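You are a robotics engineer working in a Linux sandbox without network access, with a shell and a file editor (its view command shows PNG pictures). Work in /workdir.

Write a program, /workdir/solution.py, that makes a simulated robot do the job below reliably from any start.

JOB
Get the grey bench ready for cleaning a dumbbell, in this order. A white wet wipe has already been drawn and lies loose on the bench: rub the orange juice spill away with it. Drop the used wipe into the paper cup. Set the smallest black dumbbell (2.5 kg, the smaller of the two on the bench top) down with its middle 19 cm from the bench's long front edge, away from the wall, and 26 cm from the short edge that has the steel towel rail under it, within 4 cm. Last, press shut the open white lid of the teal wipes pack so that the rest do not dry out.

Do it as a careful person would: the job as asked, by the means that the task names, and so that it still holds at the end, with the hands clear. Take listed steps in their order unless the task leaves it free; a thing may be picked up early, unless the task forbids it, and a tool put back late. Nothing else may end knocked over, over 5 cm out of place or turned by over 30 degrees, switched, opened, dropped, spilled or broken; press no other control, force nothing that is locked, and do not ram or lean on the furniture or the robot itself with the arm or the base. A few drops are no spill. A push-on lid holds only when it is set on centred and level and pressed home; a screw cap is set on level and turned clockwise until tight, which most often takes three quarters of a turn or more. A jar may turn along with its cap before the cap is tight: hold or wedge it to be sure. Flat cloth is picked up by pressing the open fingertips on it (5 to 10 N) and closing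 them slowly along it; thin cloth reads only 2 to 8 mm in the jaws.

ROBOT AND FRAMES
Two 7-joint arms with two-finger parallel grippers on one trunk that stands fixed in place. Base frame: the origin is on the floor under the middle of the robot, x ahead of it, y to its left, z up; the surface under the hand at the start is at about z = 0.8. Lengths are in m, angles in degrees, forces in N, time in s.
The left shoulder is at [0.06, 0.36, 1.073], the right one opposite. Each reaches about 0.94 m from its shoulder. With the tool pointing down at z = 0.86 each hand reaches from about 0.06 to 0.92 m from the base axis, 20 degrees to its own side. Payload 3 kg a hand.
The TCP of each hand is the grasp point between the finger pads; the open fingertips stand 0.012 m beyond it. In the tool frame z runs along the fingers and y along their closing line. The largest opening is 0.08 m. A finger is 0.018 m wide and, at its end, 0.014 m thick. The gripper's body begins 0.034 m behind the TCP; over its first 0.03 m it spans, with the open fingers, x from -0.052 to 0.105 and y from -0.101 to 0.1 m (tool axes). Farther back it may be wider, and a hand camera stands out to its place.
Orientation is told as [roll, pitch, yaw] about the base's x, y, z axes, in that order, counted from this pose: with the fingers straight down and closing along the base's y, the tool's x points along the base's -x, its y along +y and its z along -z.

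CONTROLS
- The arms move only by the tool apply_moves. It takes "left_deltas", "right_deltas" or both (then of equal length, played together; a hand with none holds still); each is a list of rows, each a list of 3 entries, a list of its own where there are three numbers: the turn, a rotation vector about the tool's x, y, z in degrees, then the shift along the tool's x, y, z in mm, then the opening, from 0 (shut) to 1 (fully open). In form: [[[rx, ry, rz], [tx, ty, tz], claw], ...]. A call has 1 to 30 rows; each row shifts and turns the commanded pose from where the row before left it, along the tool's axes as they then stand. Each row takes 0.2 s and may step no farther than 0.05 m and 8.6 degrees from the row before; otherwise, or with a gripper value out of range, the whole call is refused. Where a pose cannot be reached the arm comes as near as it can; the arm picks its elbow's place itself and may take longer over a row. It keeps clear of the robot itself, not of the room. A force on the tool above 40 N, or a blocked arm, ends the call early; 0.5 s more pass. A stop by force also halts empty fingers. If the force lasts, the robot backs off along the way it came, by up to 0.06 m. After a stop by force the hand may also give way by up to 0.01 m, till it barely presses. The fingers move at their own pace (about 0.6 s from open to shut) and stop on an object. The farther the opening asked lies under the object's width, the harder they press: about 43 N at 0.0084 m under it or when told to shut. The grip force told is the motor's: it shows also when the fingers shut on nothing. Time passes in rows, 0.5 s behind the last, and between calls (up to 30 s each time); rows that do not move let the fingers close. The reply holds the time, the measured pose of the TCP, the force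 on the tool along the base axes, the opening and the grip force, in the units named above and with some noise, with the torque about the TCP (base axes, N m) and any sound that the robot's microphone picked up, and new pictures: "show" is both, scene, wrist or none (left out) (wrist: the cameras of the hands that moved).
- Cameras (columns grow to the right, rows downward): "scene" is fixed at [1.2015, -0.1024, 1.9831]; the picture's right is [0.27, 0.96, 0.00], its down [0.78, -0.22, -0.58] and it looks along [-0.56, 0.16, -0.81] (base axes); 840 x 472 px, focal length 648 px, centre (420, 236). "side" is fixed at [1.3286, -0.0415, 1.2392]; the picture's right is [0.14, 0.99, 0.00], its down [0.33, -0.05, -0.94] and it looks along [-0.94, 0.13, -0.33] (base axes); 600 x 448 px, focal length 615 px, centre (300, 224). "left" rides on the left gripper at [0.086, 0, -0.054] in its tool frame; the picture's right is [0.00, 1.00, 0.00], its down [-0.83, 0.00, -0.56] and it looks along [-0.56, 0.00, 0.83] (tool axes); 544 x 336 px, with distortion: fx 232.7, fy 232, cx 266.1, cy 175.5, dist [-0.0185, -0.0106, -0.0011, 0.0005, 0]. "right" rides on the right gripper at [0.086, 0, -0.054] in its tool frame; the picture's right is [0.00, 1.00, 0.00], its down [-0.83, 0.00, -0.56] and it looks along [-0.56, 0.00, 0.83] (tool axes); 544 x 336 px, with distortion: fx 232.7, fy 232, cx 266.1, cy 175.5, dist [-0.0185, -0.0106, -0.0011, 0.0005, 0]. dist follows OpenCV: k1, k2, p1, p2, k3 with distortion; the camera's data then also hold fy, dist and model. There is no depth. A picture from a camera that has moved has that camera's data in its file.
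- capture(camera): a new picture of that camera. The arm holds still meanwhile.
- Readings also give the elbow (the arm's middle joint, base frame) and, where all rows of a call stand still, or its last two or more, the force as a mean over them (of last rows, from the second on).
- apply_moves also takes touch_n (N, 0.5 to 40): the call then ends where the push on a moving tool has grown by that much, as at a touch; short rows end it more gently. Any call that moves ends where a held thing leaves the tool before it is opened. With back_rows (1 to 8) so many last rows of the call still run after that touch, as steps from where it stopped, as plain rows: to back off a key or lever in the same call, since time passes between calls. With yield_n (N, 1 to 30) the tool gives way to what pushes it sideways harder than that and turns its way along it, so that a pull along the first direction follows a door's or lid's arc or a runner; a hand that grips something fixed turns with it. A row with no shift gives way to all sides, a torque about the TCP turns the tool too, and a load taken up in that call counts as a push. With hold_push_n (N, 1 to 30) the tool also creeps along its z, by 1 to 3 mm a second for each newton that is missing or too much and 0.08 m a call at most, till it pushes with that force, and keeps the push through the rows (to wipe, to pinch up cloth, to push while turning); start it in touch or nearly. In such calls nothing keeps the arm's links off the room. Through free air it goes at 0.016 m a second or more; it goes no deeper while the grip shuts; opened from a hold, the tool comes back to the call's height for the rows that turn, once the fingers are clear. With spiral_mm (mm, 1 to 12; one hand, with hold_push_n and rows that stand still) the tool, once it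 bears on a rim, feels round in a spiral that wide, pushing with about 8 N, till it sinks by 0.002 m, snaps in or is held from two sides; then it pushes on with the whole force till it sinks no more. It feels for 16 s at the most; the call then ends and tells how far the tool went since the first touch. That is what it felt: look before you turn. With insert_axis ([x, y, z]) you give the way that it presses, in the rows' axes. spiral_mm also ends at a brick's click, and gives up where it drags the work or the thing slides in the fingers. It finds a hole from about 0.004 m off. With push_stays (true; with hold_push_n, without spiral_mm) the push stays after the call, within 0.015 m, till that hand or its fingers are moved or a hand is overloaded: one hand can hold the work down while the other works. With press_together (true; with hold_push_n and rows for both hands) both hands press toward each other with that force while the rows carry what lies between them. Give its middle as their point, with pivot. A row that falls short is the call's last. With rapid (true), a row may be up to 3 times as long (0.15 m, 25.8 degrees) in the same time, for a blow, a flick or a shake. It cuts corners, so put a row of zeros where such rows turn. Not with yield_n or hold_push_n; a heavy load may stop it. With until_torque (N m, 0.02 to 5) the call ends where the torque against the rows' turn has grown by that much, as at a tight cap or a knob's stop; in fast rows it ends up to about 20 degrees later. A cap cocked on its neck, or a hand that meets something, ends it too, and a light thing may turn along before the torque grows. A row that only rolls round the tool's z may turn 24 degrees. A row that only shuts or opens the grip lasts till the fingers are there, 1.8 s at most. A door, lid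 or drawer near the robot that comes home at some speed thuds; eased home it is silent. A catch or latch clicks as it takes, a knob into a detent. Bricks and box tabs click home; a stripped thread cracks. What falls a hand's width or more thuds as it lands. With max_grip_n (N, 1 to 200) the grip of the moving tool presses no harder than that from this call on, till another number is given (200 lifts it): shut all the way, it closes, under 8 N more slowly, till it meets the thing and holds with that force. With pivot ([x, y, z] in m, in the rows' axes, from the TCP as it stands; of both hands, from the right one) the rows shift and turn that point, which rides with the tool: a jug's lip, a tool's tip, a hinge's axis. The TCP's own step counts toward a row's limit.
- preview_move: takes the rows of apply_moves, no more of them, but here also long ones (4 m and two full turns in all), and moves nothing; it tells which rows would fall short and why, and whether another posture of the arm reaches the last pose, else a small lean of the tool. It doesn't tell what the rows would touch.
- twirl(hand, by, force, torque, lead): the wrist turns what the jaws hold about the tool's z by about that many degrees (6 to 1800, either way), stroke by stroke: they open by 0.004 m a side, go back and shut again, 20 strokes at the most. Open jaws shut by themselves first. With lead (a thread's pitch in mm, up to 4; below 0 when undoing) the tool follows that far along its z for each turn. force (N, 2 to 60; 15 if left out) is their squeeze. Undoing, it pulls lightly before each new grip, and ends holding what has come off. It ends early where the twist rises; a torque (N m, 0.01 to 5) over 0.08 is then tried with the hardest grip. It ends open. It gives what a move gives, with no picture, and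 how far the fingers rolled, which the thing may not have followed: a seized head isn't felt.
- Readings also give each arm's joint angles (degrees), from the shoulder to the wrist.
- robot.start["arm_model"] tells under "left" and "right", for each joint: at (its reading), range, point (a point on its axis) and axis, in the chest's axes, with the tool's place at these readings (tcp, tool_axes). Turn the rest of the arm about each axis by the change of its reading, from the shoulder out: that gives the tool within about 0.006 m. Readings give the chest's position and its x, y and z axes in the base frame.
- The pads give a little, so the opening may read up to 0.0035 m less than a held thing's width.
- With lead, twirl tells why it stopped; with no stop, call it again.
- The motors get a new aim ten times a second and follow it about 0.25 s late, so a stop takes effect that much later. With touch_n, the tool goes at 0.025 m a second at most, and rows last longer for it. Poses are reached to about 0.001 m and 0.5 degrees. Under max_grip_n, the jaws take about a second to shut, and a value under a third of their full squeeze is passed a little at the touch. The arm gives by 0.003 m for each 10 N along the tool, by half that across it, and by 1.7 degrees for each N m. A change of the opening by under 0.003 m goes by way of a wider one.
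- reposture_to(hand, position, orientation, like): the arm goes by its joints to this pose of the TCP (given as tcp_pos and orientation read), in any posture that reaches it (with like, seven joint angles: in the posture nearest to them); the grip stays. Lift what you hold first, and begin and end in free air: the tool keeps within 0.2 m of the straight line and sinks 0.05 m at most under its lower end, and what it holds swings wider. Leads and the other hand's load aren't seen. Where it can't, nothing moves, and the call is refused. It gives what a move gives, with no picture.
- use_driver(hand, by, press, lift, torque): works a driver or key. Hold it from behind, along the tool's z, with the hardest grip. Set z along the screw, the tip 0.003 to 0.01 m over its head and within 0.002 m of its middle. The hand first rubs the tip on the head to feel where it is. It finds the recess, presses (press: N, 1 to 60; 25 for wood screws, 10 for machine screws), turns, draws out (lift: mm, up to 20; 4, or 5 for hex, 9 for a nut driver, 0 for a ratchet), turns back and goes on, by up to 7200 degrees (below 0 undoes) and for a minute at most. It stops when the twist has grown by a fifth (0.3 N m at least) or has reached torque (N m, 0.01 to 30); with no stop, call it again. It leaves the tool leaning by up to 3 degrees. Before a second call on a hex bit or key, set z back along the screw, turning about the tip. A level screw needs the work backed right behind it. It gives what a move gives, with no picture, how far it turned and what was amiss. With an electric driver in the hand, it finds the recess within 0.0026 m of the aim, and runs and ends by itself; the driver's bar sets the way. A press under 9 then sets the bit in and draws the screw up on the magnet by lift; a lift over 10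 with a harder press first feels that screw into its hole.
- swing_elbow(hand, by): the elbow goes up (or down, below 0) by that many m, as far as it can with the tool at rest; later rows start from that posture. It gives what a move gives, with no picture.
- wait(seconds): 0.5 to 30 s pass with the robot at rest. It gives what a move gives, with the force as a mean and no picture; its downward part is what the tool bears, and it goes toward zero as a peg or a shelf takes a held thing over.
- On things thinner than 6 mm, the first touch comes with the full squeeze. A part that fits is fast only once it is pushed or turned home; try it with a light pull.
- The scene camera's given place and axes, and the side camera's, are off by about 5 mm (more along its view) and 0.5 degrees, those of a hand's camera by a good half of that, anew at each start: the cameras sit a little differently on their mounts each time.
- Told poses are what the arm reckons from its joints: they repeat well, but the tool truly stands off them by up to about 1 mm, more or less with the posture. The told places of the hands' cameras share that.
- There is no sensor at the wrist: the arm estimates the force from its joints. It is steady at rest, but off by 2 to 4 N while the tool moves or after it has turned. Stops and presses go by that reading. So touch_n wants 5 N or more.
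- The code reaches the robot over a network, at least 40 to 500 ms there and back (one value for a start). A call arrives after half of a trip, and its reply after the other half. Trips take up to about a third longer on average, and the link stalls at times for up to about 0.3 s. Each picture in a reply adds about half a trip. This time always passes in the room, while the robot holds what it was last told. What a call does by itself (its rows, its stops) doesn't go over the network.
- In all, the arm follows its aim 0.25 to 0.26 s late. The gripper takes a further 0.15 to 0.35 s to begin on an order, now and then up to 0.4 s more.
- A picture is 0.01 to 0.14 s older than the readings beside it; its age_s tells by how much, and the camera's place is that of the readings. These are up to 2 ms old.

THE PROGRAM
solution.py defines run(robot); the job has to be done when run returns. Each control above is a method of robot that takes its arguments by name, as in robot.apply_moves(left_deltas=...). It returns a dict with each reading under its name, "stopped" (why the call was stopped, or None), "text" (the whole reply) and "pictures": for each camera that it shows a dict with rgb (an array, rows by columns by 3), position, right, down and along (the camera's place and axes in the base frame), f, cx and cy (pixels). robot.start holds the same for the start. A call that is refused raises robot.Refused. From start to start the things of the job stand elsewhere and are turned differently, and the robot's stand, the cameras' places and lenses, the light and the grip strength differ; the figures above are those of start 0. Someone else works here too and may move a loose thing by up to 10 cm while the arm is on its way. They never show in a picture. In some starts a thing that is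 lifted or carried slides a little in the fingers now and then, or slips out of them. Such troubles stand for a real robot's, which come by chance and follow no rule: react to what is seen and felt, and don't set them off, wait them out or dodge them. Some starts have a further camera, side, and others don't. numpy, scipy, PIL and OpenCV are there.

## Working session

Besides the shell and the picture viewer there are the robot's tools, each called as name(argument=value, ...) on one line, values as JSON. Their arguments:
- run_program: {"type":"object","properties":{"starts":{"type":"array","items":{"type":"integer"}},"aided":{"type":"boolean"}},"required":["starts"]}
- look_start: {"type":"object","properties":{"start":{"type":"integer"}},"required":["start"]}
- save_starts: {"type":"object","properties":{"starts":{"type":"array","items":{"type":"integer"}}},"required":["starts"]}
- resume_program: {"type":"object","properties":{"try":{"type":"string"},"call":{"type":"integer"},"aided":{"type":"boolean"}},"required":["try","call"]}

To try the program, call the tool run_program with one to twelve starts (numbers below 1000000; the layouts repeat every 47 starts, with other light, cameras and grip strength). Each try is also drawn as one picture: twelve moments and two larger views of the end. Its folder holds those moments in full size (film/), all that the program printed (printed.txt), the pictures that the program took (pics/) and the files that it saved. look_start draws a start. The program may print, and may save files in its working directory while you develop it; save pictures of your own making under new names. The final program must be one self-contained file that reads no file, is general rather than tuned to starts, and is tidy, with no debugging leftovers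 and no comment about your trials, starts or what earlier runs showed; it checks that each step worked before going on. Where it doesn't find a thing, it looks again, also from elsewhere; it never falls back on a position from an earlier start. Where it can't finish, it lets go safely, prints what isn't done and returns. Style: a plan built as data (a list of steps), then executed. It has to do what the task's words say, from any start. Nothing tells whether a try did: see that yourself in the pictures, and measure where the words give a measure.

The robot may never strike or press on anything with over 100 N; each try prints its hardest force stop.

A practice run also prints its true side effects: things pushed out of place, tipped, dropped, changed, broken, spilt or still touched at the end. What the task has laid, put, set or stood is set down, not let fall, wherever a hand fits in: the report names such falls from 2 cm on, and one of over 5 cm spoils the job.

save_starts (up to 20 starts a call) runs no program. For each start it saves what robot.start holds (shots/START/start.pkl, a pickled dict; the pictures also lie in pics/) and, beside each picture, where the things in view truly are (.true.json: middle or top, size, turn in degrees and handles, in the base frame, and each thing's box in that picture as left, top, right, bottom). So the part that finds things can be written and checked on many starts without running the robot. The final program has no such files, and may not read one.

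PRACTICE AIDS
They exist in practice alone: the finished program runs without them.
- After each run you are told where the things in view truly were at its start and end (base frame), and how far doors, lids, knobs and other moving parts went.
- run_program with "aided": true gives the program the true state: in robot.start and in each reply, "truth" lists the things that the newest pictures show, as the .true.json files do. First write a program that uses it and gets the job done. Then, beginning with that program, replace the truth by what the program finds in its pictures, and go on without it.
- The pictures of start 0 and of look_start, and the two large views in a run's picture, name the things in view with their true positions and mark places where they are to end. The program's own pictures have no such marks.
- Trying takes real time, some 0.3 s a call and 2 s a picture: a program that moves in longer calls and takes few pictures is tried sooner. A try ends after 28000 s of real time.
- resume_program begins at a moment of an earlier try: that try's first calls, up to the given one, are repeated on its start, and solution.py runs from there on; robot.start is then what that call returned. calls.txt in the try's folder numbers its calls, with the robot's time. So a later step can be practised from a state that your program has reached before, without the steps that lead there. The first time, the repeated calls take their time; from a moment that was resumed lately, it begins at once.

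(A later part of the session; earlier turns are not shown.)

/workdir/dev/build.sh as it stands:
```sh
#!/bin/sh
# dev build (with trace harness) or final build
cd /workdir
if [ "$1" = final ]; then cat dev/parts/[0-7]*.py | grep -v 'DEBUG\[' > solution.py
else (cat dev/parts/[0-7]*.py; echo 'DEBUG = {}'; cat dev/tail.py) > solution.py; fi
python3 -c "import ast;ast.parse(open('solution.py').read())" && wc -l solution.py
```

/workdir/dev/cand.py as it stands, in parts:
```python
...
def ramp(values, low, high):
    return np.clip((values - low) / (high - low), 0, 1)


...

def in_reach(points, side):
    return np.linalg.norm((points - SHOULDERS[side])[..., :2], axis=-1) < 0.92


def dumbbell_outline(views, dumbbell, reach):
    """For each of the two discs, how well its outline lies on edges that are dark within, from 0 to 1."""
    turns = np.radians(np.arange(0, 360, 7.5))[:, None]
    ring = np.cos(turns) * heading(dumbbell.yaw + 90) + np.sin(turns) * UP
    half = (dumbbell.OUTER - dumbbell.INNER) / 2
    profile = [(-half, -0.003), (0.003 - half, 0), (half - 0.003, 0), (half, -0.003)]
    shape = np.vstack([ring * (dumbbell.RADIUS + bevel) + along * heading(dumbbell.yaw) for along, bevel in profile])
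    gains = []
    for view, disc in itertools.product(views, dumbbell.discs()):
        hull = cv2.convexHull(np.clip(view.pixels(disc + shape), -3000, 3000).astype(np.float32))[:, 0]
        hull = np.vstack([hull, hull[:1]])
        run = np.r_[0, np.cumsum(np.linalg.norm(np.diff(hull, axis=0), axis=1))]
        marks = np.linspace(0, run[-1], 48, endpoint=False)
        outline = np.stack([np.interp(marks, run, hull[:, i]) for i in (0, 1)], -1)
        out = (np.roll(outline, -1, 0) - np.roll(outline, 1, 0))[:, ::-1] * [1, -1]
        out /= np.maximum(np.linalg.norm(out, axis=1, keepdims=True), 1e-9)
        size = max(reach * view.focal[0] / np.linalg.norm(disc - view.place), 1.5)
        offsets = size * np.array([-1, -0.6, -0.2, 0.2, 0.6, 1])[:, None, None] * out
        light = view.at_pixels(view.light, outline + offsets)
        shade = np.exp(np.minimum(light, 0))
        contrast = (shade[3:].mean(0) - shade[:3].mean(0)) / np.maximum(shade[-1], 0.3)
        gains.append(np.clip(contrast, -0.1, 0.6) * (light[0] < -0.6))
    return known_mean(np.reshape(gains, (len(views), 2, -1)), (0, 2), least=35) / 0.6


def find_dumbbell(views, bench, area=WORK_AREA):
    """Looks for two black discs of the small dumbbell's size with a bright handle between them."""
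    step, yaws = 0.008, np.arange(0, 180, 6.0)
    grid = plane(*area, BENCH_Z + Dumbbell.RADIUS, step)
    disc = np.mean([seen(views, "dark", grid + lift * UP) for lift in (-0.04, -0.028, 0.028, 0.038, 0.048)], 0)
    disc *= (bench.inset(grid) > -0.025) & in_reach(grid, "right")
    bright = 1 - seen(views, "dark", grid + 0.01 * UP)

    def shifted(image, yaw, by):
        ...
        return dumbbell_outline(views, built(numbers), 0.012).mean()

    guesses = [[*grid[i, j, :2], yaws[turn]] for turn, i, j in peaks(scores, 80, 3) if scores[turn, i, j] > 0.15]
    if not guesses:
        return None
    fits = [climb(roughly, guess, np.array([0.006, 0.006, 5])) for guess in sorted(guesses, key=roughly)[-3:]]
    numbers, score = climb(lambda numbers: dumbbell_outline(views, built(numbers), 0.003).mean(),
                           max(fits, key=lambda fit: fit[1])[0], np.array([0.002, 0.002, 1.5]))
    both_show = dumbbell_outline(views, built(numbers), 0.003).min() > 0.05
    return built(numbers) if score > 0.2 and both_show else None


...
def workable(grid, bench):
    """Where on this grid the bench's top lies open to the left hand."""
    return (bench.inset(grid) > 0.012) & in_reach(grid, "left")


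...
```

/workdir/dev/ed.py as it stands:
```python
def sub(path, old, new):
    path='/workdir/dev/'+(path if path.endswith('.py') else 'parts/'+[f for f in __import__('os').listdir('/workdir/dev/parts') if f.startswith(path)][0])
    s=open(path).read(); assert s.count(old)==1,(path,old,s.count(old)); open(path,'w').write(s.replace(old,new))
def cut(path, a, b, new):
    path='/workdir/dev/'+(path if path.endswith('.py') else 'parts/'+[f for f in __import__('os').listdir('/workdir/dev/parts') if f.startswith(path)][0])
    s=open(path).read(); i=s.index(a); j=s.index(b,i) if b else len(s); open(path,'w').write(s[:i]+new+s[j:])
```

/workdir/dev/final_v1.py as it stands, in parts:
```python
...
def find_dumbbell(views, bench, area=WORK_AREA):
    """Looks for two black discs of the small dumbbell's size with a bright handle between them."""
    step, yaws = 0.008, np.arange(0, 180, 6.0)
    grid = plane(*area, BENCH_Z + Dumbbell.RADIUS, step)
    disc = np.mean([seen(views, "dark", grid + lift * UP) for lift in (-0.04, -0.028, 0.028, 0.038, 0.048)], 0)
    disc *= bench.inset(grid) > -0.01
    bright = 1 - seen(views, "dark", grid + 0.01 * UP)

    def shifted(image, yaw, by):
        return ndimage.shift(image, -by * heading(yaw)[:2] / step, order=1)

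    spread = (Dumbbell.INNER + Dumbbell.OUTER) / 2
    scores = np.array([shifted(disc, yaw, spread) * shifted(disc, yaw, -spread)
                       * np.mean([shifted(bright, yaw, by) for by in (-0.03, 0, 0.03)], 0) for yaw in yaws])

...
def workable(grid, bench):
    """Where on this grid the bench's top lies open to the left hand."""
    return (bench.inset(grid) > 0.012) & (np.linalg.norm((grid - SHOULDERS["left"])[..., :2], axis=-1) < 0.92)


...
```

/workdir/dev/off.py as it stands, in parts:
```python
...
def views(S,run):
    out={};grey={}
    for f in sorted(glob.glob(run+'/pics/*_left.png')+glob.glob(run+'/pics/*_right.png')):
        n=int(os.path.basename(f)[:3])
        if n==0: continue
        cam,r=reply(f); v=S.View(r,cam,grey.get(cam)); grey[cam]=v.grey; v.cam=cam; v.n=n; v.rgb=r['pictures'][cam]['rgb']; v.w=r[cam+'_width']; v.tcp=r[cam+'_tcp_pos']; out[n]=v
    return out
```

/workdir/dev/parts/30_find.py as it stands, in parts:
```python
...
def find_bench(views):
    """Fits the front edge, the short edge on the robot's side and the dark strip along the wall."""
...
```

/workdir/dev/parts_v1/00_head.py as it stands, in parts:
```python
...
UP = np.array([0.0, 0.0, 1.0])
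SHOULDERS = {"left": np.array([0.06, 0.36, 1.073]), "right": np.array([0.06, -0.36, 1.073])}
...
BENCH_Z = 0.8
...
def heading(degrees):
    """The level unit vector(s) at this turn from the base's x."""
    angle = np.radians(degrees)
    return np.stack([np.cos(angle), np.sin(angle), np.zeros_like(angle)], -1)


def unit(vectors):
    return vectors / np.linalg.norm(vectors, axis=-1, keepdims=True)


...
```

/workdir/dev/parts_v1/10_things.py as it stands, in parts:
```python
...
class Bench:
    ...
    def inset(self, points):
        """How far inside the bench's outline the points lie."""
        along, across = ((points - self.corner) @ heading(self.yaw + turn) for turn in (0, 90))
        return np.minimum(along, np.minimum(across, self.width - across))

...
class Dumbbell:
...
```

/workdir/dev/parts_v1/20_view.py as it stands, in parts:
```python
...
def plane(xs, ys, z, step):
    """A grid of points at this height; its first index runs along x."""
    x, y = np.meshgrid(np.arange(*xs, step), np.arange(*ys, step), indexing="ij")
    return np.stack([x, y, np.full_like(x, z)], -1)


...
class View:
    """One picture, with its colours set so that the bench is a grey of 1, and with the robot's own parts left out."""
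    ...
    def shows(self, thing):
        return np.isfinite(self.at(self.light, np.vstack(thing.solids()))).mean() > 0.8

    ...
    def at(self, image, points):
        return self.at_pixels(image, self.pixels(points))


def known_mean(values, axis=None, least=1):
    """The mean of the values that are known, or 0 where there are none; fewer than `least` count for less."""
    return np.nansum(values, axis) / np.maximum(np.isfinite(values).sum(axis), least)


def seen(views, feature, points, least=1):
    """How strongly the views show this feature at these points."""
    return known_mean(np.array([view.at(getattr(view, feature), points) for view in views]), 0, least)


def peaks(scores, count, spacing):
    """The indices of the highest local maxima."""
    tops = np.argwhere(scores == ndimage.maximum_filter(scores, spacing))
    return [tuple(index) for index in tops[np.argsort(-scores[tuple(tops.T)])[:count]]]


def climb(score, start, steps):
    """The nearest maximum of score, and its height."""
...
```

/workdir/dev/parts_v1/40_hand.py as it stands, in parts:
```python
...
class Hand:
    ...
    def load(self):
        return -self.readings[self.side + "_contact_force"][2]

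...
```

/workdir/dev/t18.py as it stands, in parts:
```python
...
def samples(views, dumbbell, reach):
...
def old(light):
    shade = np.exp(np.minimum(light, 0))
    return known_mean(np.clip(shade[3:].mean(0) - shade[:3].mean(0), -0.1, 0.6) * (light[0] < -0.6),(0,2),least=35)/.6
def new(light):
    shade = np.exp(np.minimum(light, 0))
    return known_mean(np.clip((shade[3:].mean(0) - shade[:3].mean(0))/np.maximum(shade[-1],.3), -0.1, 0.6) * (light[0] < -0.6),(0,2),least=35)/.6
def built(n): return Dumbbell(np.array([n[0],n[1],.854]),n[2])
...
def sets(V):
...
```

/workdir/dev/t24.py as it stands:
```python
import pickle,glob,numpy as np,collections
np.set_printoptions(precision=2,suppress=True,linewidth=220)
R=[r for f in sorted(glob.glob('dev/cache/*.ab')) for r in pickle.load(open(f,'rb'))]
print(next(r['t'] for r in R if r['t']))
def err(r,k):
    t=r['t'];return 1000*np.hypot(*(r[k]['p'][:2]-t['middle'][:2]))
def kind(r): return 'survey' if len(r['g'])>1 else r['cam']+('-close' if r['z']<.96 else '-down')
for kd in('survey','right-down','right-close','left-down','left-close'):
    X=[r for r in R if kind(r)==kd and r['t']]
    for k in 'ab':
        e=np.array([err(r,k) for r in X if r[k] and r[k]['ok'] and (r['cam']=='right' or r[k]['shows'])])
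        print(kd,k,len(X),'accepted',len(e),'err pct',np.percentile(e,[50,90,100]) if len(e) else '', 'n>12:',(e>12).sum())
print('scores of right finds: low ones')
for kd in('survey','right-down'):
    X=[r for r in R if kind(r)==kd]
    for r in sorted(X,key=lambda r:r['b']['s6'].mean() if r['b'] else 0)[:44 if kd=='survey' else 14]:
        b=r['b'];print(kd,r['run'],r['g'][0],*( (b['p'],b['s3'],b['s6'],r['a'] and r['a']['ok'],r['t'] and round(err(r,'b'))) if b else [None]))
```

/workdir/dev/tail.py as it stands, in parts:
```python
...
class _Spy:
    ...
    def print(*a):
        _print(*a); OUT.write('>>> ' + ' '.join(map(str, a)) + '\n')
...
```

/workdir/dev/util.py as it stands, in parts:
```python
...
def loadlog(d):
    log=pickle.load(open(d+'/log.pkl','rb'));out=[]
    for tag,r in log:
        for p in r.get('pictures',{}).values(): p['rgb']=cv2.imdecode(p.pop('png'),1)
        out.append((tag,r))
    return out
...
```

```bash
cd /workdir && sed -i "s/t\['middle'\]/t['centre']/" dev/t24.py && python3 dev/t24.py
```

```text
{'name': 'short two and a half kilo dumbbell', 'centre': [0.479, -0.029, 0.854], 'size': [0.108, 0.181, 0.108], 'yaw': 20.0, 'tilt': 0, 'foot_top_z': [0.8, 0.908]}
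survey a 54 accepted 53 err pct [3.53 4.87 8.47] n>12: 0
survey b 54 accepted 54 err pct [3.33 4.68 7.8 ] n>12: 0
right-down a 85 accepted 83 err pct [3.37 5.38 6.7 ] n>12: 0
right-down b 85 accepted 83 err pct [  3.29   5.4  158.36] n>12: 2
right-close a 34 accepted 30 err pct [3.23 4.98 6.4 ] n>12: 0
right-close b 34 accepted 29 err pct [ 3.03  4.88 28.37] n>12: 2
left-down a 248 accepted 6 err pct [  4.78 168.79 169.24] n>12: 2
left-down b 248 accepted 9 err pct [  5.85 167.96 168.39] n>12: 4
left-close a 37 accepted 0 err pct  n>12: 0
left-close b 37 accepted 0 err pct  n>12: 0
scores of right finds: low ones
survey 015_start25 209 [ 0.34  0.46 24.19] [0.02 0.05] [0.02 0.08] False None
survey 015_start25 169 [ 0.33  0.46 20.96] [0.03 0.04] [0.05 0.06] False None
survey 015_start25 130 [ 0.33  0.46 19.6 ] [0.03 0.05] [0.05 0.07] False None
survey 015_start25 398 [  0.35   0.48 177.81] [0.06 0.05] [0.08 0.07] False None
survey 015_start25 285 [  0.25   0.11 104.97] [0.04 0.1 ] [0.05 0.12] False None
survey 015_start25 259 [ 0.33  0.27 17.47] [0.12 0.01] [0.17 0.02] False None
survey 015_start25 373 [ 0.33  0.27 21.85] [0.13 0.01] [0.18 0.02] False None
survey 015_start25 246 [ 0.34  0.47 -0.14] [0.11 0.03] [0.16 0.05] False None
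survey 015_start25 334 [ 0.33  0.26 12.77] [0.16 0.02] [0.19 0.03] False None
survey 015_start25 88 [  0.25   0.06 107.26] [0.04 0.1 ] [0.06 0.17] False None
survey 015_start25 180 [ 0.34  0.26 12.6 ] [0.17 0.01] [0.2  0.02] False None
survey 015_start25 387 [ 0.27  0.45 67.48] [0.09 0.06] [0.13 0.09] False None
survey 015_start25 360 [  0.26   0.22 108.17] [0.03 0.11] [0.05 0.18] False None
survey 015_start25 158 [  0.33   0.31 166.25] [0.01 0.15] [0.02 0.21] False None
survey 015_start25 274 [ 0.31  0.26 32.23] [0.15 0.01] [0.21 0.02] False None
survey 015_start25 311 [ 0.3   0.25 44.94] [0.13 0.03] [0.19 0.04] False None
survey 015_start25 142 [ 0.33  0.26 13.55] [0.17 0.01] [0.21 0.02] False None
survey 015_start25 296 [ 0.32  0.24 27.96] [0.15 0.01] [0.22 0.02] False None
survey 015_start25 408 [ 0.33  0.27 14.67] [0.16 0.02] [0.21 0.02] False None
survey 015_start25 100 [ 0.33  0.27 15.32] [0.17 0.02] [0.22 0.03] False None
survey 015_start25 76 [ 0.28  0.25 52.99] [0.1  0.06] [0.16 0.09] False None
survey 015_start25 220 [ 0.33  0.23 24.28] [0.17 0.01] [0.24 0.02] False None
survey 015_start25 116 [ 0.27  0.25 56.55] [0.09 0.1 ] [0.11 0.14] False None
survey 015_start25 198 [ 0.29  0.25 52.19] [0.12 0.05] [0.19 0.07] False None
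survey 015_start25 235 [ 0.28  0.26 57.94] [0.1  0.09] [0.15 0.11] False None
survey 015_start25 349 [ 0.29  0.26 50.78] [0.15 0.04] [0.22 0.05] False None
survey 015_start25 324 [ 0.24  0.15 94.36] [0.08 0.25] [0.11 0.31] False None
survey 013_start16 28 [  0.4   -0.12 119.72] [0.3  0.28] [0.45 0.46] False 3
survey 012_start17 92 [ 0.54 -0.15 -9.16] [0.35 0.33] [0.47 0.48] True 6
survey 012_start17 75 [  0.54  -0.15 171.2 ] [0.34 0.34] [0.49 0.46] True 6
survey 015_start20 3 [  0.41  -0.11 185.34] [0.36 0.4 ] [0.53 0.45] True None
survey 013_start16 16 [  0.39  -0.11 119.93] [0.39 0.27] [0.58 0.41] True 4
survey 015_start22 3 [ 0.44 -0.15 90.84] [0.48 0.25] [0.58 0.42] True None
survey 018_start33 131 [  0.36  -0.18 124.57] [0.29 0.38] [0.47 0.55] False None
survey 018_start33 88 [  0.36  -0.18 124.49] [0.3  0.37] [0.48 0.54] False None
survey 013_start5 103 [ 0.45 -0.06 98.68] [0.24 0.43] [0.4  0.62] True 2
survey 013_start16 60 [  0.39  -0.11 119.76] [0.47 0.27] [0.63 0.42] True 4
survey 013_start16 3 [  0.39  -0.11 119.79] [0.46 0.27] [0.63 0.42] True 4
survey 014_start101 3 [  0.47  -0.14 103.99] [0.36 0.39] [0.5  0.57] True 8
survey 018_start33 100 [  0.36  -0.19 123.79] [0.41 0.45] [0.51 0.57] True None
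survey 018_start33 142 [  0.36  -0.19 123.74] [0.41 0.45] [0.51 0.58] True None
survey 018_start33 75 [  0.36  -0.18 124.11] [0.2  0.52] [0.4  0.69] False None
survey 018_start33 117 [  0.36  -0.18 124.35] [0.2  0.53] [0.4 0.7] False None
survey 012_start57 3 [ 0.4  -0.12  6.12] [0.38 0.35] [0.53 0.59] True 2
right-down 015_start25 233 [  0.26  -0.08 109.27] [0.04 0.08] [0.05 0.13] False None
right-down 015_start25 347 [ 0.26 -0.08 72.96] [0.08 0.08] [0.11 0.13] False None
right-down 015_start25 421 [ 0.28 -0.08 89.89] [0.12 0.08] [0.12 0.12] False None
right-down 015_start25 155 [ 0.28 -0.09 89.73] [0.12 0.07] [0.12 0.12] False None
right-down 015_start25 196 [ 0.28 -0.09 89.27] [0.11 0.08] [0.12 0.12] False None
right-down 015_start25 73 [ 0.28 -0.09 89.44] [0.12 0.08] [0.12 0.13] False None
right-down 015_start25 309 [ 0.28 -0.09 89.24] [0.11 0.09] [0.13 0.13] False None
right-down 015_start25 272 [ 0.28 -0.02 90.07] [0.13 0.09] [0.15 0.11] False None
right-down 015_start25 114 [ 0.28 -0.08 89.63] [0.12 0.08] [0.14 0.12] False None
right-down 015_start25 385 [ 0.28 -0.02 89.91] [0.13 0.1 ] [0.15 0.12] False None
right-down 015_start21 72 [  0.38   0.   173.14] [0.04 0.18] [0.06 0.26] False None
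right-down 013_start15 157 [  0.38  -0.18 179.41] [0.13 0.13] [0.19 0.16] True 171
right-down 015_start28 71 [  0.37  -0.03 136.89] [0.13 0.15] [0.19 0.21] False None
right-down 014_start102 80 [  0.42  -0.05 181.53] [0.11 0.18] [0.14 0.26] False 120
```

```bash
cd /workdir && cat >> dev/t24.py <<'EOF'
print('=====')
for kd in('right-down','right-close','left-down'):
    X=[r for r in R if kind(r)==kd and r['b'] and r['run']!='015_start25' and (r['cam']=='right' or r['b']['shows'])]
    X=sorted(X,key=lambda r:r['b']['s6'].mean())
    if kd=='left-down': X=[r for r in X if r['b']['s6'].mean()>.22]
    for r in X[:24 if kd!='right-close' else 26]:
        b=r['b'];a=r['a'];print(kd,r['run'],r['g'][0],b['p'],b['s3'],b['s6'],r['t'] and round(err(r,'b')),'| old',a and a['ok'],a and a['p'],a and r['t'] and round(err(r,'a')))
EOF
python3 dev/t24.py | sed -n '/=====/,$p'
```

```text
=====
right-down 015_start21 72 [  0.38   0.   173.14] [0.04 0.18] [0.06 0.26] None | old False [  0.42   0.06 117.66] None
right-down 013_start15 157 [  0.38  -0.18 179.41] [0.13 0.13] [0.19 0.16] 171 | old True [ 0.55 -0.19 32.13] 5
right-down 015_start28 71 [  0.37  -0.03 136.89] [0.13 0.15] [0.19 0.21] None | old False [  0.38  -0.02 120.37] None
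right-down 014_start102 80 [  0.42  -0.05 181.53] [0.11 0.18] [0.14 0.26] 120 | old False [  0.44  -0.05 163.52] 112
right-down 018_start39 71 [ 0.4   0.03 -1.97] [0.3  0.05] [0.42 0.07] None | old True [ 0.4  -0.06 31.96] None
right-down 018_start33 73 [  0.37  -0.18 127.15] [0.01 0.34] [0.02 0.52] None | old False [  0.36  -0.18 124.42] None
right-down 012_start17 72 [  0.4   -0.08 161.87] [0.37 0.08] [0.49 0.12] 158 | old False [  0.42  -0.03 145.07] 164
right-down 018_start39 77 [ 0.4  -0.01 -2.16] [0.24 0.22] [0.32 0.32] None | old True [ 0.4  -0.06 31.95] None
right-down 013_start11 128 [ 0.41 -0.1  78.2 ] [0.3  0.33] [0.25 0.49] 17 | old True [ 0.42 -0.1  87.58] 4
right-down 015_start22 137 [ 0.58 -0.04 90.13] [0.6  0.15] [0.69 0.2 ] None | old True [ 0.58 -0.04 90.25] None
right-down 018_start33 114 [  0.36  -0.19 124.29] [0.25 0.34] [0.44 0.46] None | old True [  0.36  -0.19 124.15] None
right-down 018_start34 67 [ 0.43 -0.16 87.02] [0.45 0.2 ] [0.5  0.45] None | old True [ 0.43 -0.16 87.59] None
right-down 018_start33 156 [  0.36  -0.18 123.88] [0.57 0.17] [0.68 0.28] None | old True [  0.36  -0.19 124.34] None
right-down 012_start48 102 [ 0.64 -0.06 18.97] [0.59 0.21] [0.62 0.38] 5 | old True [ 0.63 -0.06 19.82] 5
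right-down 013_start16 128 [  0.4   -0.12 119.8 ] [0.23 0.51] [0.37 0.64] 6 | old True [  0.4   -0.12 119.86] 5
right-down 015_start22 85 [ 0.44 -0.15 89.78] [0.51 0.18] [0.67 0.35] None | old True [ 0.45 -0.16 92.52] None
right-down 018_start33 200 [  0.58  -0.04 123.75] [0.63 0.12] [0.78 0.26] None | old True [  0.58  -0.05 124.45] None
right-down 018_start31 129 [ 0.58 -0.05 81.21] [0.15 0.63] [0.27 0.78] None | old True [ 0.58 -0.05 82.17] None
right-down 015_start22 114 [ 0.58 -0.04 93.03] [0.57 0.19] [0.68 0.36] None | old True [ 0.58 -0.04 93.05] None
right-down 015_start26 119 [ 0.53 -0.05 90.25] [0.54 0.19] [0.71 0.34] None | old True [ 0.53 -0.05 89.7 ] None
right-down 014_start58 73 [ 0.43 -0.1  87.73] [0.23 0.64] [0.37 0.69] 2 | old True [ 0.43 -0.1  87.96] 2
right-down 018_start31 105 [ 0.58 -0.04 80.09] [0.52 0.22] [0.65 0.42] None | old True [ 0.58 -0.04 80.9 ] None
right-down 014_start47 65 [  0.39  -0.03 110.53] [0.61 0.23] [0.7  0.37] 3 | old True [  0.39  -0.03 110.54] 2
right-down 012_start48 69 [ 0.46 -0.11  7.17] [0.54 0.23] [0.65 0.43] 5 | old True [ 0.45 -0.11  9.05] 7
right-close 012_start17 69 [  0.41  -0.05 140.11] [0.19 0.  ] [ 0.25 -0.  ] 157 | old False [  0.39  -0.1  166.  ] 158
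right-close 018_start33 70 [  0.37  -0.16 143.5 ] [0.   0.23] [0.   0.33] None | old False [  0.37  -0.16 143.62] None
right-close 018_start33 159 [ 0.31 -0.1  71.79] [0.21 0.05] [0.28 0.07] None | old False [ 0.35 -0.11 65.67] None
right-close 013_start5 124 [  0.38  -0.1  149.69] [0.16 0.13] [0.23 0.16] 81 | old True [ 0.45 -0.06 98.6 ] 3
right-close 013_start15 154 [  0.52  -0.11 151.38] [0.22 0.02] [0.37 0.04] 90 | old False [  0.52  -0.11 151.23] 90
right-close 018_start31 80 [ 0.37 -0.07 90.28] [0.21 0.12] [0.29 0.12] None | old False [ 0.4  -0.07 80.74] None
right-close 014_start106 81 [ 0.35 -0.   69.62] [0.16 0.12] [0.3  0.12] 53 | old True [ 0.4  -0.02 68.11] 5
right-close 015_start28 98 [  0.42  -0.16 101.44] [0.18 0.07] [0.31 0.12] None | old True [  0.47  -0.15 108.45] None
right-close 014_start102 77 [ 0.43 -0.06  8.92] [0.1  0.24] [0.14 0.32] 106 | old False [ 0.47 -0.16 88.44] 5
right-close 012_start61 70 [  0.4   -0.12 105.25] [0.36 0.09] [0.43 0.13] 28 | old False [  0.4   -0.12 105.6 ] 28
right-close 015_start21 69 [ 0.48  0.08 36.79] [0.38 0.07] [0.47 0.09] None | old False [  0.45   0.08 142.74] None
right-close 018_start35 102 [  0.35  -0.05 169.36] [0.16 0.27] [0.17 0.42] None | old False [ 0.46 -0.11 69.79] None
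right-close 018_start32 73 [ 0.5  -0.07 75.71] [0.02 0.45] [0.02 0.58] None | old False [ 0.5  -0.07 75.74] None
right-close 018_start35 73 [  0.34  -0.06 170.09] [0.19 0.31] [0.23 0.44] None | old False [  0.4   -0.11 108.35] None
right-close 012_start3 78 [ 0.46 -0.12 88.45] [0.33 0.3 ] [0.39 0.34] 15 | old True [ 0.44 -0.12 80.02] 3
right-close 018_start32 80 [ 0.58 -0.1  86.16] [0.35 0.4 ] [0.46 0.37] None | old True [ 0.57 -0.1  84.25] None
right-close 018_start36 90 [  0.5   -0.04 183.78] [0.1  0.67] [0.09 0.74] None | old False [ 0.5  -0.04  1.33] None
right-close 015_start28 68 [  0.41  -0.   108.13] [0.82 0.  ] [0.85 0.01] None | old False [  0.42   0.   107.35] None
right-close 015_start22 88 [ 0.45 -0.15 90.49] [0.74 0.  ] [0.86 0.  ] None | old False [ 0.44 -0.15 91.69] None
right-close 018_start37 97 [ 0.47 -0.02 14.02] [0.82 0.  ] [0.93 0.  ] None | old False [ 0.47 -0.02 14.13] None
right-close 012_start55 75 [  0.52  -0.18 182.67] [0.35 0.55] [0.37 0.61] 4 | old True [  0.52  -0.18 182.6 ] 4
right-close 015_start24 74 [ 0.4  -0.13 16.13] [0.71 0.2 ] [0.77 0.29] None | old True [ 0.4  -0.12 16.23] None
right-close 018_start34 71 [ 0.42 -0.16 87.02] [0.76 0.23] [0.85 0.27] None | old True [ 0.42 -0.16 87.16] None
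right-close 012_start57 74 [ 0.4  -0.11  6.12] [0.72 0.29] [0.79 0.36] 2 | old True [ 0.4  -0.11  4.46] 3
right-close 012_start48 79 [ 0.53 -0.1  20.18] [0.77 0.2 ] [0.88 0.27] 3 | old True [ 0.53 -0.1  17.67] 6
right-close 014_start47 69 [  0.39  -0.03 111.02] [0.82 0.12] [0.94 0.23] 2 | old True [  0.39  -0.03 111.4 ] 4
left-down 018_start35 43 [  0.35  -0.04 139.49] [0.24 0.06] [0.4  0.07] None | old False [  0.45  -0.17 108.65] None
left-down 013_start12 49 [ 0.42 -0.02 86.48] [0.09 0.24] [0.14 0.36] 25 | old False [ 0.38 -0.01 53.66] 23
left-down 012_start61 113 [ 0.57  0.1  82.64] [0.35 0.08] [0.5 0.1] 154 | old False [  0.54   0.09 101.93] 155
left-down 013_start12 56 [ 0.41 -0.03 79.22] [0.09 0.4 ] [0.13 0.52] 20 | old False [ 0.42 -0.03 79.59] 22
left-down 015_start27 142 [ 0.6  0.1 50.2] [0.43 0.07] [0.57 0.09] None | old False [ 0.6   0.1  49.21] None
left-down 015_start27 129 [ 0.6  0.1 51.1] [0.45 0.07] [0.59 0.09] None | old False [ 0.62  0.08 48.08] None
left-down 014_start113 108 [ 0.69  0.07 37.57] [0.27 0.28] [0.37 0.34] 168 | old True [ 0.69  0.08 35.27] 169
left-down 014_start113 121 [ 0.69  0.08 37.18] [0.26 0.25] [0.32 0.4 ] 168 | old True [ 0.69  0.08 37.  ] 168
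left-down 018_start35 64 [  0.67  -0.11 141.64] [0.37 0.22] [0.52 0.28] None | old True [  0.67  -0.11 141.84] None
left-down 018_start39 44 [ 0.41 -0.07 37.35] [0.09 0.54] [0.11 0.71] None | old False [ 0.4  -0.06 32.18] None
left-down 013_start12 165 [ 0.64  0.15 66.61] [0.76 0.  ] [0.92 0.  ] 162 | old False [ 0.63  0.15 98.25] 158
left-down 018_start36 59 [ 0.41 -0.11 45.74] [0.1  0.61] [0.16 0.79] None | old True [ 0.41 -0.11 45.71] None
left-down 013_start11 115 [ 0.43 -0.09 86.65] [0.3  0.47] [0.36 0.64] 6 | old True [ 0.42 -0.09 87.29] 5
left-down 018_start36 44 [ 0.41 -0.1  43.03] [0.13 0.77] [0.19 0.91] None | old True [ 0.41 -0.11 45.16] None
left-down 018_start39 30 [ 0.4  -0.05 32.35] [0.18 0.7 ] [0.3  0.87] None | old True [ 0.4  -0.05 32.37] None
left-down 015_start21 46 [ 0.46 -0.01 92.9 ] [0.35 0.7 ] [0.41 0.83] None | old True [ 0.46 -0.01 92.82] None
left-down 018_start37 44 [ 0.39 -0.04 16.99] [0.3  0.81] [0.33 0.94] None | old True [ 0.39 -0.04 17.21] None
left-down 018_start37 58 [ 0.39 -0.04 17.1 ] [0.29 0.81] [0.35 0.94] None | old True [ 0.39 -0.04 16.91] None
left-down 013_start12 29 [ 0.39 -0.02 68.52] [0.32 0.86] [0.43 0.93] 6 | old True [ 0.39 -0.02 68.42] 6
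left-down 014_start113 51 [ 0.4  -0.08 15.91] [0.34 0.92] [0.41 0.97] 4 | old True [ 0.4  -0.08 15.71] 4
left-down 014_start47 111 [  0.57   0.   111.02] [0.53 0.87] [0.63 0.97] 2 | old True [  0.57   0.   111.07] 2
left-down 014_start47 98 [  0.57   0.   111.12] [0.54 0.86] [0.66 0.96] 2 | old True [  0.57   0.   111.13] 2
```

```bash
cd /workdir && cat > dev/t25.py <<'EOF'
from t18 import *
def shine(views,D):
    ax=heading(D.yaw);out=[]
    for v in views:
        side=unit(np.cross(ax,v.place-D.middle))
        P=D.middle+np.linspace(-.04,.04,9)[:,None]*ax+np.array([-.016,-.005,0,.005,.016])[:,None,None]*side
        L=v.at(v.light,P);c=L[1:4].mean(0)
        out.append(np.clip((c-np.maximum(L[0],L[4]))/.2,0,1)*(c>-.6))
    return known_mean(np.array(out),least=7)
def search(views,bench,area,w,edge,F=old,keep=3):
    step, yaws = 0.008, np.arange(0, 180, 6.0)
    grid = plane(*area, BENCH_Z + Dumbbell.RADIUS, step)
    disc = np.mean([seen(views, "dark", grid + lift * UP) for lift in (-0.04, -0.028, 0.028, 0.038, 0.048)], 0)
    disc *= (bench.inset(grid) > -edge)&(np.linalg.norm((grid-SHOULDERS['right'])[...,:2],axis=-1)<.92)
    bright = 1 - seen(views, "dark", grid + 0.01 * UP)
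    def shifted(image, yaw, by): return ndimage.shift(image, -by * heading(yaw)[:2] / step, order=1)
    spread = (Dumbbell.INNER + Dumbbell.OUTER) / 2
    scores = np.array([shifted(disc, yaw, spread) * shifted(disc, yaw, -spread)* np.mean([shifted(bright, yaw, by) for by in (-0.03, 0, 0.03)], 0) for yaw in yaws])
    roughly=lambda n:F(samples(views,built(n),.012)).mean()+(w*shine(views,built(n)) if w else 0)
    guesses = [[*grid[i, j, :2], yaws[turn]] for turn, i, j in peaks(scores, 80, 3) if scores[turn, i, j] > 0.15]
    if not guesses: return None
    fits = [climb(roughly, guess, np.array([0.006, 0.006, 5])) for guess in sorted(guesses, key=roughly)[-keep:]]
    n=climb(lambda n:old(samples(views,built(n),.003)).mean(),max(fits, key=lambda fit: fit[1])[0], np.array([0.002, 0.002, 1.5]))[0]
    D=built(n);L3,L6=samples(views,D,.003),samples(views,D,.006)
    return dict(p=n,l3=old(L3),l6=old(L6),n6=new(L6),sh=shine(views,D),shows=views[0].shows(D))
VAR={'plain':dict(w=0,edge=.01),'shine':dict(w=.3,edge=.01),'shine2':dict(w=.3,edge=.025),'shineN':dict(w=.5,edge=.025,F=new)}
if __name__=='__main__':
  for run in sys.argv[1:]:
    V=views(S,run);ns=sorted(V);b=find_bench([V[n] for n in ns[:4]]);R=[]
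    if os.path.exists(run+'/log.pkl'):
        log=loadlog(run);g={}
        for n,(c,r) in zip(ns,log):
            cam=list(r['pictures'])[0];v=View(r,cam,g.get(cam));g[cam]=v.grey
            v.cam=cam;v.tcp=np.array(r[cam+'_tcp_pos']);v.truth=[t for t in r.get('truth',[]) if t['name'].startswith('short two')];V[n]=v
    for g,area in sets(V):
        W=[V[n] for n in g];t=[t for v in W for t in getattr(v,'truth',[])]
        if W[0].cam=='left' and W[0].tcp[2]<.96: continue
        R.append(dict(run=os.path.basename(run),g=g,cam=W[0].cam,z=W[0].tcp[2],t=t[0] if t else None,**{k:search(W,b,area,**o) for k,o in VAR.items()}))
    pickle.dump(R,open('dev/cache/'+os.path.basename(run)+'.var','wb'));print(run,flush=True)
EOF
python3 dev/t25.py runs/015_* runs/012_* runs/013_start1* > dev/cache/a.log 2>&1 & python3 dev/t25.py runs/018_* runs/014_* runs/013_start[45] > dev/cache/b.log 2>&1; wait; tail -n3 dev/cache/*.log
```

```text
==> dev/cache/a.log <==
runs/013_start14
runs/013_start15
runs/013_start16

==> dev/cache/b.log <==
runs/014_start58
runs/013_start4
runs/013_start5
```

```bash
cd /workdir && cat > dev/t26.py <<'EOF'
import pickle,glob,numpy as np,collections,sys
np.set_printoptions(precision=2,suppress=True,linewidth=220)
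R=[r for f in sorted(glob.glob('dev/cache/*.var')) for r in pickle.load(open(f,'rb'))]
K=[k for k in R[0] if k not in('run','g','cam','z','t')]
conf=collections.defaultdict(list)
for r in R:
    for k in K:
        c=r[k]
        if c and c['n6'].mean()>.42 and c['n6'].min()>.19 and c['sh']>.5: conf[r['run']].append(c['p'])
def good(r,k):
    p=r[k]['p']
    if r['t']: return np.hypot(*(p[:2]-r['t']['centre'][:2]))<.012
    return any(np.hypot(*(p[:2]-c[:2]))<.012 and abs((p[2]-c[2]+90)%180-90)<7 for c in conf[r['run']])
def kind(r): return 'survey' if len(r['g'])>1 else r['cam']+('-close' if r['z']<.96 else '-down')
rules={'old':lambda c:c['l3'].mean()>.2 and c['l3'].min()>.05,
 'n6':lambda c:c['n6'].mean()>.38 and c['n6'].min()>.15,
 'l6+sh':lambda c:c['l6'].mean()>.2 and c['l6'].min()>.08 and c['sh']>.3,
 'l6+sh b':lambda c:c['l6'].mean()>.17 and c['l6'].min()>.05 and c['sh']>.4,
 'l3+sh':lambda c:c['l3'].mean()>.13 and c['l3'].min()>.04 and c['sh']>.35,
 'sum':lambda c:c['l3'].mean()+.3*c['sh']>.3 and c['l3'].min()>.05,
 'any':lambda c:True}
if __name__=='__main__':
  for k in K:
    for name,f in rules.items():
        s=f'{k:7}{name:8}'
        for kd in('survey','right-down','right-close','left-down'):
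            X=[r for r in R if kind(r)==kd and r[k] and (r['cam']=='right' or r[k]['shows']) and f(r[k])]
            g=sum(good(r,k) for r in X);s+=f' | {kd} {g:3} {len(X)-g:3}'
        print(s)
  k='shine2'
  X=[r for r in R if r[k] and (r['cam']=='right' or r[k]['shows'])]
  print('true, low shine');
  for r in sorted([r for r in X if good(r,k)],key=lambda r:r[k]['sh'])[:10]: c=r[k];print(kind(r),r['run'],r['g'][0],c['l3'],c['l6'],round(c['sh'],2))
  print('true, low outline');
  for r in sorted([r for r in X if good(r,k)],key=lambda r:r[k]['l3'].mean())[:12]: c=r[k];print(kind(r),r['run'],r['g'][0],c['l3'],c['l6'],round(c['sh'],2))
  print('false, high');
  for r in sorted([r for r in X if not good(r,k)],key=lambda r:-r[k]['l3'].mean()-.3*r[k]['sh'])[:20]: c=r[k];print(kind(r),r['run'],r['g'][0],c['p'],c['l3'],c['l6'],round(c['sh'],2),r['t'] and (r['t']['centre'],r['t']['yaw']))
EOF
python3 dev/t26.py
```

```text
plain  old      | survey  80   0 | right-down 154   0 | right-close  49   0 | left-down  10   3
plain  n6       | survey  85   0 | right-down 154   0 | right-close  49   0 | left-down   8   2
plain  l6+sh    | survey  84   0 | right-down 153   0 | right-close  45   0 | left-down   5   0
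plain  l6+sh b  | survey  78   0 | right-down 154   0 | right-close  35   0 | left-down   6   0
plain  l3+sh    | survey  81   0 | right-down 154   0 | right-close  42   0 | left-down   6   0
plain  sum      | survey  85   0 | right-down 155   0 | right-close  49   0 | left-down   8   0
plain  any      | survey  85  27 | right-down 155  14 | right-close  54  11 | left-down  11  33
shine  old      | survey  80   1 | right-down 154   0 | right-close  49   0 | left-down   8   3
shine  n6       | survey  84   1 | right-down 154   0 | right-close  48   0 | left-down   8   2
shine  l6+sh    | survey  83   1 | right-down 154   0 | right-close  45   0 | left-down   5   1
shine  l6+sh b  | survey  78   1 | right-down 154   0 | right-close  37   0 | left-down   6   1
shine  l3+sh    | survey  80   1 | right-down 154   0 | right-close  46   0 | left-down   5   1
shine  sum      | survey  84   1 | right-down 154   0 | right-close  49   0 | left-down   8   1
shine  any      | survey  84  28 | right-down 154  15 | right-close  54  11 | left-down  13  25
shine2 old      | survey  79   1 | right-down 152   0 | right-close  49   0 | left-down   7   3
shine2 n6       | survey  84   1 | right-down 154   0 | right-close  48   0 | left-down   7   2
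shine2 l6+sh    | survey  83   1 | right-down 154   0 | right-close  45   0 | left-down   5   1
shine2 l6+sh b  | survey  78   1 | right-down 154   0 | right-close  37   0 | left-down   6   1
shine2 l3+sh    | survey  80   1 | right-down 154   0 | right-close  46   0 | left-down   5   1
shine2 sum      | survey  84   1 | right-down 154   0 | right-close  49   0 | left-down   7   1
shine2 any      | survey  84  28 | right-down 154  15 | right-close  54  11 | left-down  10  31
shineN old      | survey  80   1 | right-down 153   0 | right-close  48   0 | left-down   7   3
shineN n6       | survey  84   1 | right-down 153   0 | right-close  46   0 | left-down   7   1
shineN l6+sh    | survey  83   1 | right-down 153   0 | right-close  41   0 | left-down   5   0
shineN l6+sh b  | survey  79   1 | right-down 153   0 | right-close  34   0 | left-down   6   0
shineN l3+sh    | survey  82   1 | right-down 153   0 | right-close  43   0 | left-down   6   0
shineN sum      | survey  84   1 | right-down 153   0 | right-close  49   0 | left-down   7   0
shineN any      | survey  84  28 | right-down 153  16 | right-close  52  13 | left-down  11  35
true, low shine
left-down 018_start37 58 [0.1  0.52] [0.12 0.65] 0.14
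right-close 014_start112 102 [0.86 0.24] [0.93 0.23] 0.16
survey 012_start3 3 [0.43 0.32] [0.47 0.47] 0.22
left-down 018_start37 44 [0.11 0.49] [0.13 0.61] 0.25
right-close 018_start39 97 [0.66 0.46] [0.74 0.36] 0.26
right-close 015_start27 72 [0.69 0.42] [0.73 0.36] 0.28
right-close 018_start39 74 [0.65 0.46] [0.73 0.39] 0.29
survey 012_start55 3 [0.38 0.45] [0.5  0.59] 0.33
survey 012_start61 3 [0.46 0.38] [0.52 0.48] 0.33
survey 014_start103 3 [0.38 0.45] [0.47 0.67] 0.34
true, low outline
left-down 013_start5 42 [0.26 0.03] [0.28 0.1 ] 0.67
right-down 018_start33 114 [0.07 0.27] [0.22 0.34] 0.96
survey 013_start16 28 [0.2  0.15] [0.32 0.27] 0.79
right-close 018_start35 73 [0.36 0.  ] [0.43 0.  ] 0.9
survey 018_start33 131 [0.14 0.22] [0.25 0.31] 0.72
survey 018_start33 88 [0.16 0.21] [0.27 0.31] 0.74
right-down 018_start33 156 [0.11 0.27] [0.24 0.34] 0.94
survey 018_start33 75 [0.1  0.29] [0.22 0.39] 0.86
survey 018_start33 117 [0.11 0.29] [0.23 0.4 ] 0.87
survey 012_start17 75 [0.22 0.19] [0.31 0.26] 0.76
survey 012_start17 92 [0.2  0.22] [0.26 0.31] 0.76
survey 018_start33 142 [0.2  0.23] [0.25 0.31] 0.83
false, high
survey 018_start30 3 [ 0.46 -0.15  5.31] [0.19 0.36] [0.29 0.45] 0.42 None
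right-close 015_start28 68 [  0.42   0.   107.37] [0.67 0.01] [0.77 0.02] 0.01 None
left-down 018_start39 44 [ 0.41 -0.07 37.09] [0.06 0.31] [0.09 0.46] 0.51 None
left-down 018_start38 113 [  0.46   0.18 -10.58] [0.07 0.01] [0.08 0.02] 0.69 None
left-down 015_start22 123 [ 0.41  0.15 -6.97] [0.07 0.02] [0.1  0.02] 0.67 None
left-down 018_start35 51 [ 0.62 -0.14 36.92] [0.08 0.09] [0.12 0.13] 0.53 None
left-down 014_start113 51 [ 0.4  -0.16 89.41] [0.06 0.15] [0.09 0.15] 0.46 ([0.402, -0.081, 0.854], 105.0)
left-down 018_start35 64 [  0.67  -0.11 141.95] [0.29 0.17] [0.43 0.22] 0.0 None
right-close 018_start35 102 [ 0.34 -0.06 -3.44] [0.16 0.09] [0.19 0.16] 0.35 None
right-close 018_start32 73 [ 0.49 -0.07 73.89] [0.01 0.33] [0.02 0.42] 0.19 None
right-close 018_start37 97 [ 0.47 -0.01 23.35] [0.24 0.13] [0.44 0.15] 0.12 None
left-down 014_start113 121 [ 0.69  0.08 36.17] [0.2  0.23] [0.25 0.32] 0.0 ([0.581, -0.051, 0.854], 105.0)
left-down 014_start113 108 [ 0.69  0.08 36.17] [0.2  0.23] [0.24 0.33] 0.0 ([0.581, -0.051, 0.854], 105.0)
left-down 018_start37 136 [ 0.3   0.06 99.87] [0.02 0.03] [0.02 0.04] 0.65 None
left-down 013_start15 145 [  0.41   0.18 -22.79] [0.01 0.  ] [0.02 0.02] 0.69 ([0.46, -0.11, 0.854], 2.0)
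left-down 015_start23 106 [  0.4    0.17 172.21] [0.   0.06] [0.   0.08] 0.59 None
right-close 013_start15 154 [ 0.52 -0.15 31.82] [0.15 0.1 ] [0.2  0.14] 0.28 ([0.55, -0.19, 0.854], 121.0)
left-down 015_start27 142 [ 0.6   0.1  50.44] [0.36 0.04] [0.49 0.06] 0.0 None
survey 015_start25 158 [ 0.26  0.08 88.06] [0.01 0.01] [0.03 0.03] 0.62 None
right-down 018_start33 73 [  0.37  -0.17 143.46] [0.01 0.13] [0.  0.2] 0.43 None
```

```bash
cd /workdir && cat > dev/t27.py <<'EOF'
from t26 import *
k='plain';sc=lambda c:c['l3'].mean()+.3*c['sh']
X=[r for r in R if r[k] and (r['cam']=='right' or r[k]['shows'])]
for r in sorted([r for r in X if good(r,k) and kind(r) in('survey','right-down')],key=lambda r:sc(r[k]))[:6]: c=r[k];print('T',kind(r),r['run'],r['g'][0],c['l3'],round(c['sh'],2),round(sc(c),2))
for r in sorted([r for r in X if good(r,k) and kind(r) in('survey','right-down')],key=lambda r:r[k]['l3'].min())[:6]: c=r[k];print('Tmin',kind(r),r['run'],r['g'][0],c['l3'],c['l6'],round(c['sh'],2),round(sc(c),2))
for r in sorted([r for r in X if not good(r,k)],key=lambda r:-sc(r[k]))[:12]: c=r[k];print('F',kind(r),r['run'],r['g'][0],c['l3'],c['l6'],round(c['sh'],2),round(sc(c),2))
EOF
python3 dev/t27.py
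rm -r dev/parts && cp -r dev/parts_v1 dev/parts && python3 - <<'EOF'
import sys; sys.path.insert(0,'dev')
from ed import *
sub('30','''    disc *= bench.inset(grid) > -0.01
''','''    disc *= (bench.inset(grid) > -0.01) & in_reach(grid, "right")
''')
sub('30','''def dumbbell_outline(''','''def in_reach(points, side):
    return np.linalg.norm((points - SHOULDERS[side])[..., :2], axis=-1) < 0.92


def dumbbell_outline(''')
sub('30','''(np.linalg.norm((grid - SHOULDERS["left"])[..., :2], axis=-1) < 0.92)''','''in_reach(grid, "left")''')
sub('30','''def find_dumbbell(''','''def handle_shine(views, dumbbell):
    """How much of the chrome handle is lighter along its middle than at its flanks, whatever lies behind it."""
    axis, shines = heading(dumbbell.yaw), []
    spine = dumbbell.middle + np.linspace(-0.04, 0.04, 9)[:, None] * axis
    for view in views:
        aside = unit(np.cross(axis, view.place - dumbbell.middle))
        light = view.at(view.light, spine + np.array([-0.016, -0.005, 0, 0.005, 0.016])[:, None, None] * aside)
        middle = light[1:-1].mean(0)
        shines.append(ramp(middle - np.maximum(light[0], light[-1]), 0, 0.2) * (middle > -0.6))
    return known_mean(np.array(shines), least=7)


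def find_dumbbell(''')
sub('30','''    both_show = dumbbell_outline(views, built(numbers), 0.003).min() > 0.05
    return built(numbers) if score > 0.2 and both_show else None
''','''    dumbbell = built(numbers)
    both_show = dumbbell_outline(views, dumbbell, 0.006).min() > 0.08
    return dumbbell if score + 0.3 * handle_shine(views, dumbbell) > 0.3 and both_show else None
''')
EOF
cat dev/parts/[0-7]*.py | grep -v 'DEBUG\[' > dev/cand.py; diff dev/cand.py dev/final_v1.py; python3 - <<'EOF'
import sys; sys.path.insert(0,'dev')
from t26 import *
f=lambda c:c['l3'].mean()+.3*c['sh']>.3 and c['l6'].min()>.08
for kd in('survey','right-down','right-close','left-down'):
    X=[r for r in R if kind(r)==kd and r['plain'] and (r['cam']=='right' or r['plain']['shows']) and f(r['plain'])]
    g=sum(good(r,'plain') for r in X);print(kd,g,len(X)-g)
EOF
```

```text
T right-down 018_start33 73 [0.06 0.29] 0.43 0.3
T survey 012_start48 3 [0.24 0.24] 0.49 0.39
T survey 018_start33 131 [0.14 0.22] 0.72 0.4
T survey 015_start20 3 [0.31 0.23] 0.42 0.4
T survey 013_start16 28 [0.21 0.15] 0.78 0.42
T survey 018_start37 3 [0.16 0.38] 0.5 0.42
Tmin right-down 018_start33 73 [0.06 0.29] [0.07 0.39] 0.43 0.3
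Tmin survey 015_start22 3 [0.09 0.47] [0.17 0.61] 0.68 0.49
Tmin right-down 015_start22 137 [0.57 0.1 ] [0.65 0.14] 0.74 0.56
Tmin right-down 012_start48 69 [0.1  0.59] [0.24 0.72] 0.99 0.64
Tmin right-down 018_start31 129 [0.11 0.53] [0.2  0.66] 0.68 0.52
Tmin right-down 013_start15 157 [0.11 0.69] [0.21 0.73] 0.86 0.66
F left-down 012_start61 113 [0.75 0.  ] [0.82 0.  ] 0.03 0.38
F right-close 015_start28 68 [0.67 0.01] [0.77 0.02] 0.01 0.34
F right-close 012_start17 69 [0.51 0.01] [0.65 0.02] 0.0 0.26
F left-down 018_start35 64 [0.29 0.17] [0.43 0.22] 0.0 0.23
F left-down 014_start113 121 [0.21 0.22] [0.26 0.33] 0.0 0.21
F left-down 014_start113 108 [0.18 0.24] [0.22 0.33] 0.0 0.21
F left-down 015_start27 142 [0.37 0.04] [0.5  0.06] 0.0 0.21
F left-down 013_start12 165 [0.15 0.02] [0.19 0.03] 0.4 0.2
F right-close 012_start61 70 [0.3  0.07] [0.39 0.08] 0.0 0.18
F right-close 018_start32 73 [0.01 0.35] [0.01 0.46] 0.01 0.18
F left-down 014_start58 118 [0.35 0.01] [0.49 0.02] 0.0 0.18
F right-close 015_start21 69 [0.32 0.03] [0.4  0.03] 0.0 0.18
421,424d420
< def in_reach(points, side):
<     return np.linalg.norm((points - SHOULDERS[side])[..., :2], axis=-1) < 0.92
< 
< 
449,460d444
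< def handle_shine(views, dumbbell):
<     """How much of the chrome handle is lighter along its middle than at its flanks, whatever lies behind it."""
<     axis, shines = heading(dumbbell.yaw), []
<     spine = dumbbell.middle + np.linspace(-0.04, 0.04, 9)[:, None] * axis
<     for view in views:
<         aside = unit(np.cross(axis, view.place - dumbbell.middle))
<         light = view.at(view.light, spine + np.array([-0.016, -0.005, 0, 0.005, 0.016])[:, None, None] * aside)
<         middle = light[1:-1].mean(0)
<         shines.append(ramp(middle - np.maximum(light[0], light[-1]), 0, 0.2) * (middle > -0.6))
<     return known_mean(np.array(shines), least=7)
< 
< 
466c450
<     disc *= (bench.inset(grid) > -0.01) & in_reach(grid, "right")
---
>     disc *= bench.inset(grid) > -0.01
488,490c472,473
<     dumbbell = built(numbers)
<     both_show = dumbbell_outline(views, dumbbell, 0.006).min() > 0.08
<     return dumbbell if score + 0.3 * handle_shine(views, dumbbell) > 0.3 and both_show else None
---
>     both_show = dumbbell_outline(views, built(numbers), 0.003).min() > 0.05
>     return built(numbers) if score > 0.2 and both_show else None
662c645
<     return (bench.inset(grid) > 0.012) & in_reach(grid, "left")
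---
>     return (bench.inset(grid) > 0.012) & (np.linalg.norm((grid - SHOULDERS["left"])[..., :2], axis=-1) < 0.92)
survey 85 0
right-down 154 0
right-close 49 0
left-down 8 0
```

```bash
cd /workdir && sh dev/build.sh final && cp solution.py dev/final_v2.py && awk 'length>120' solution.py | wc -l; grep -n -i 'debug\|open(\|truth' solution.py
```

```text
1306 solution.py
0
```

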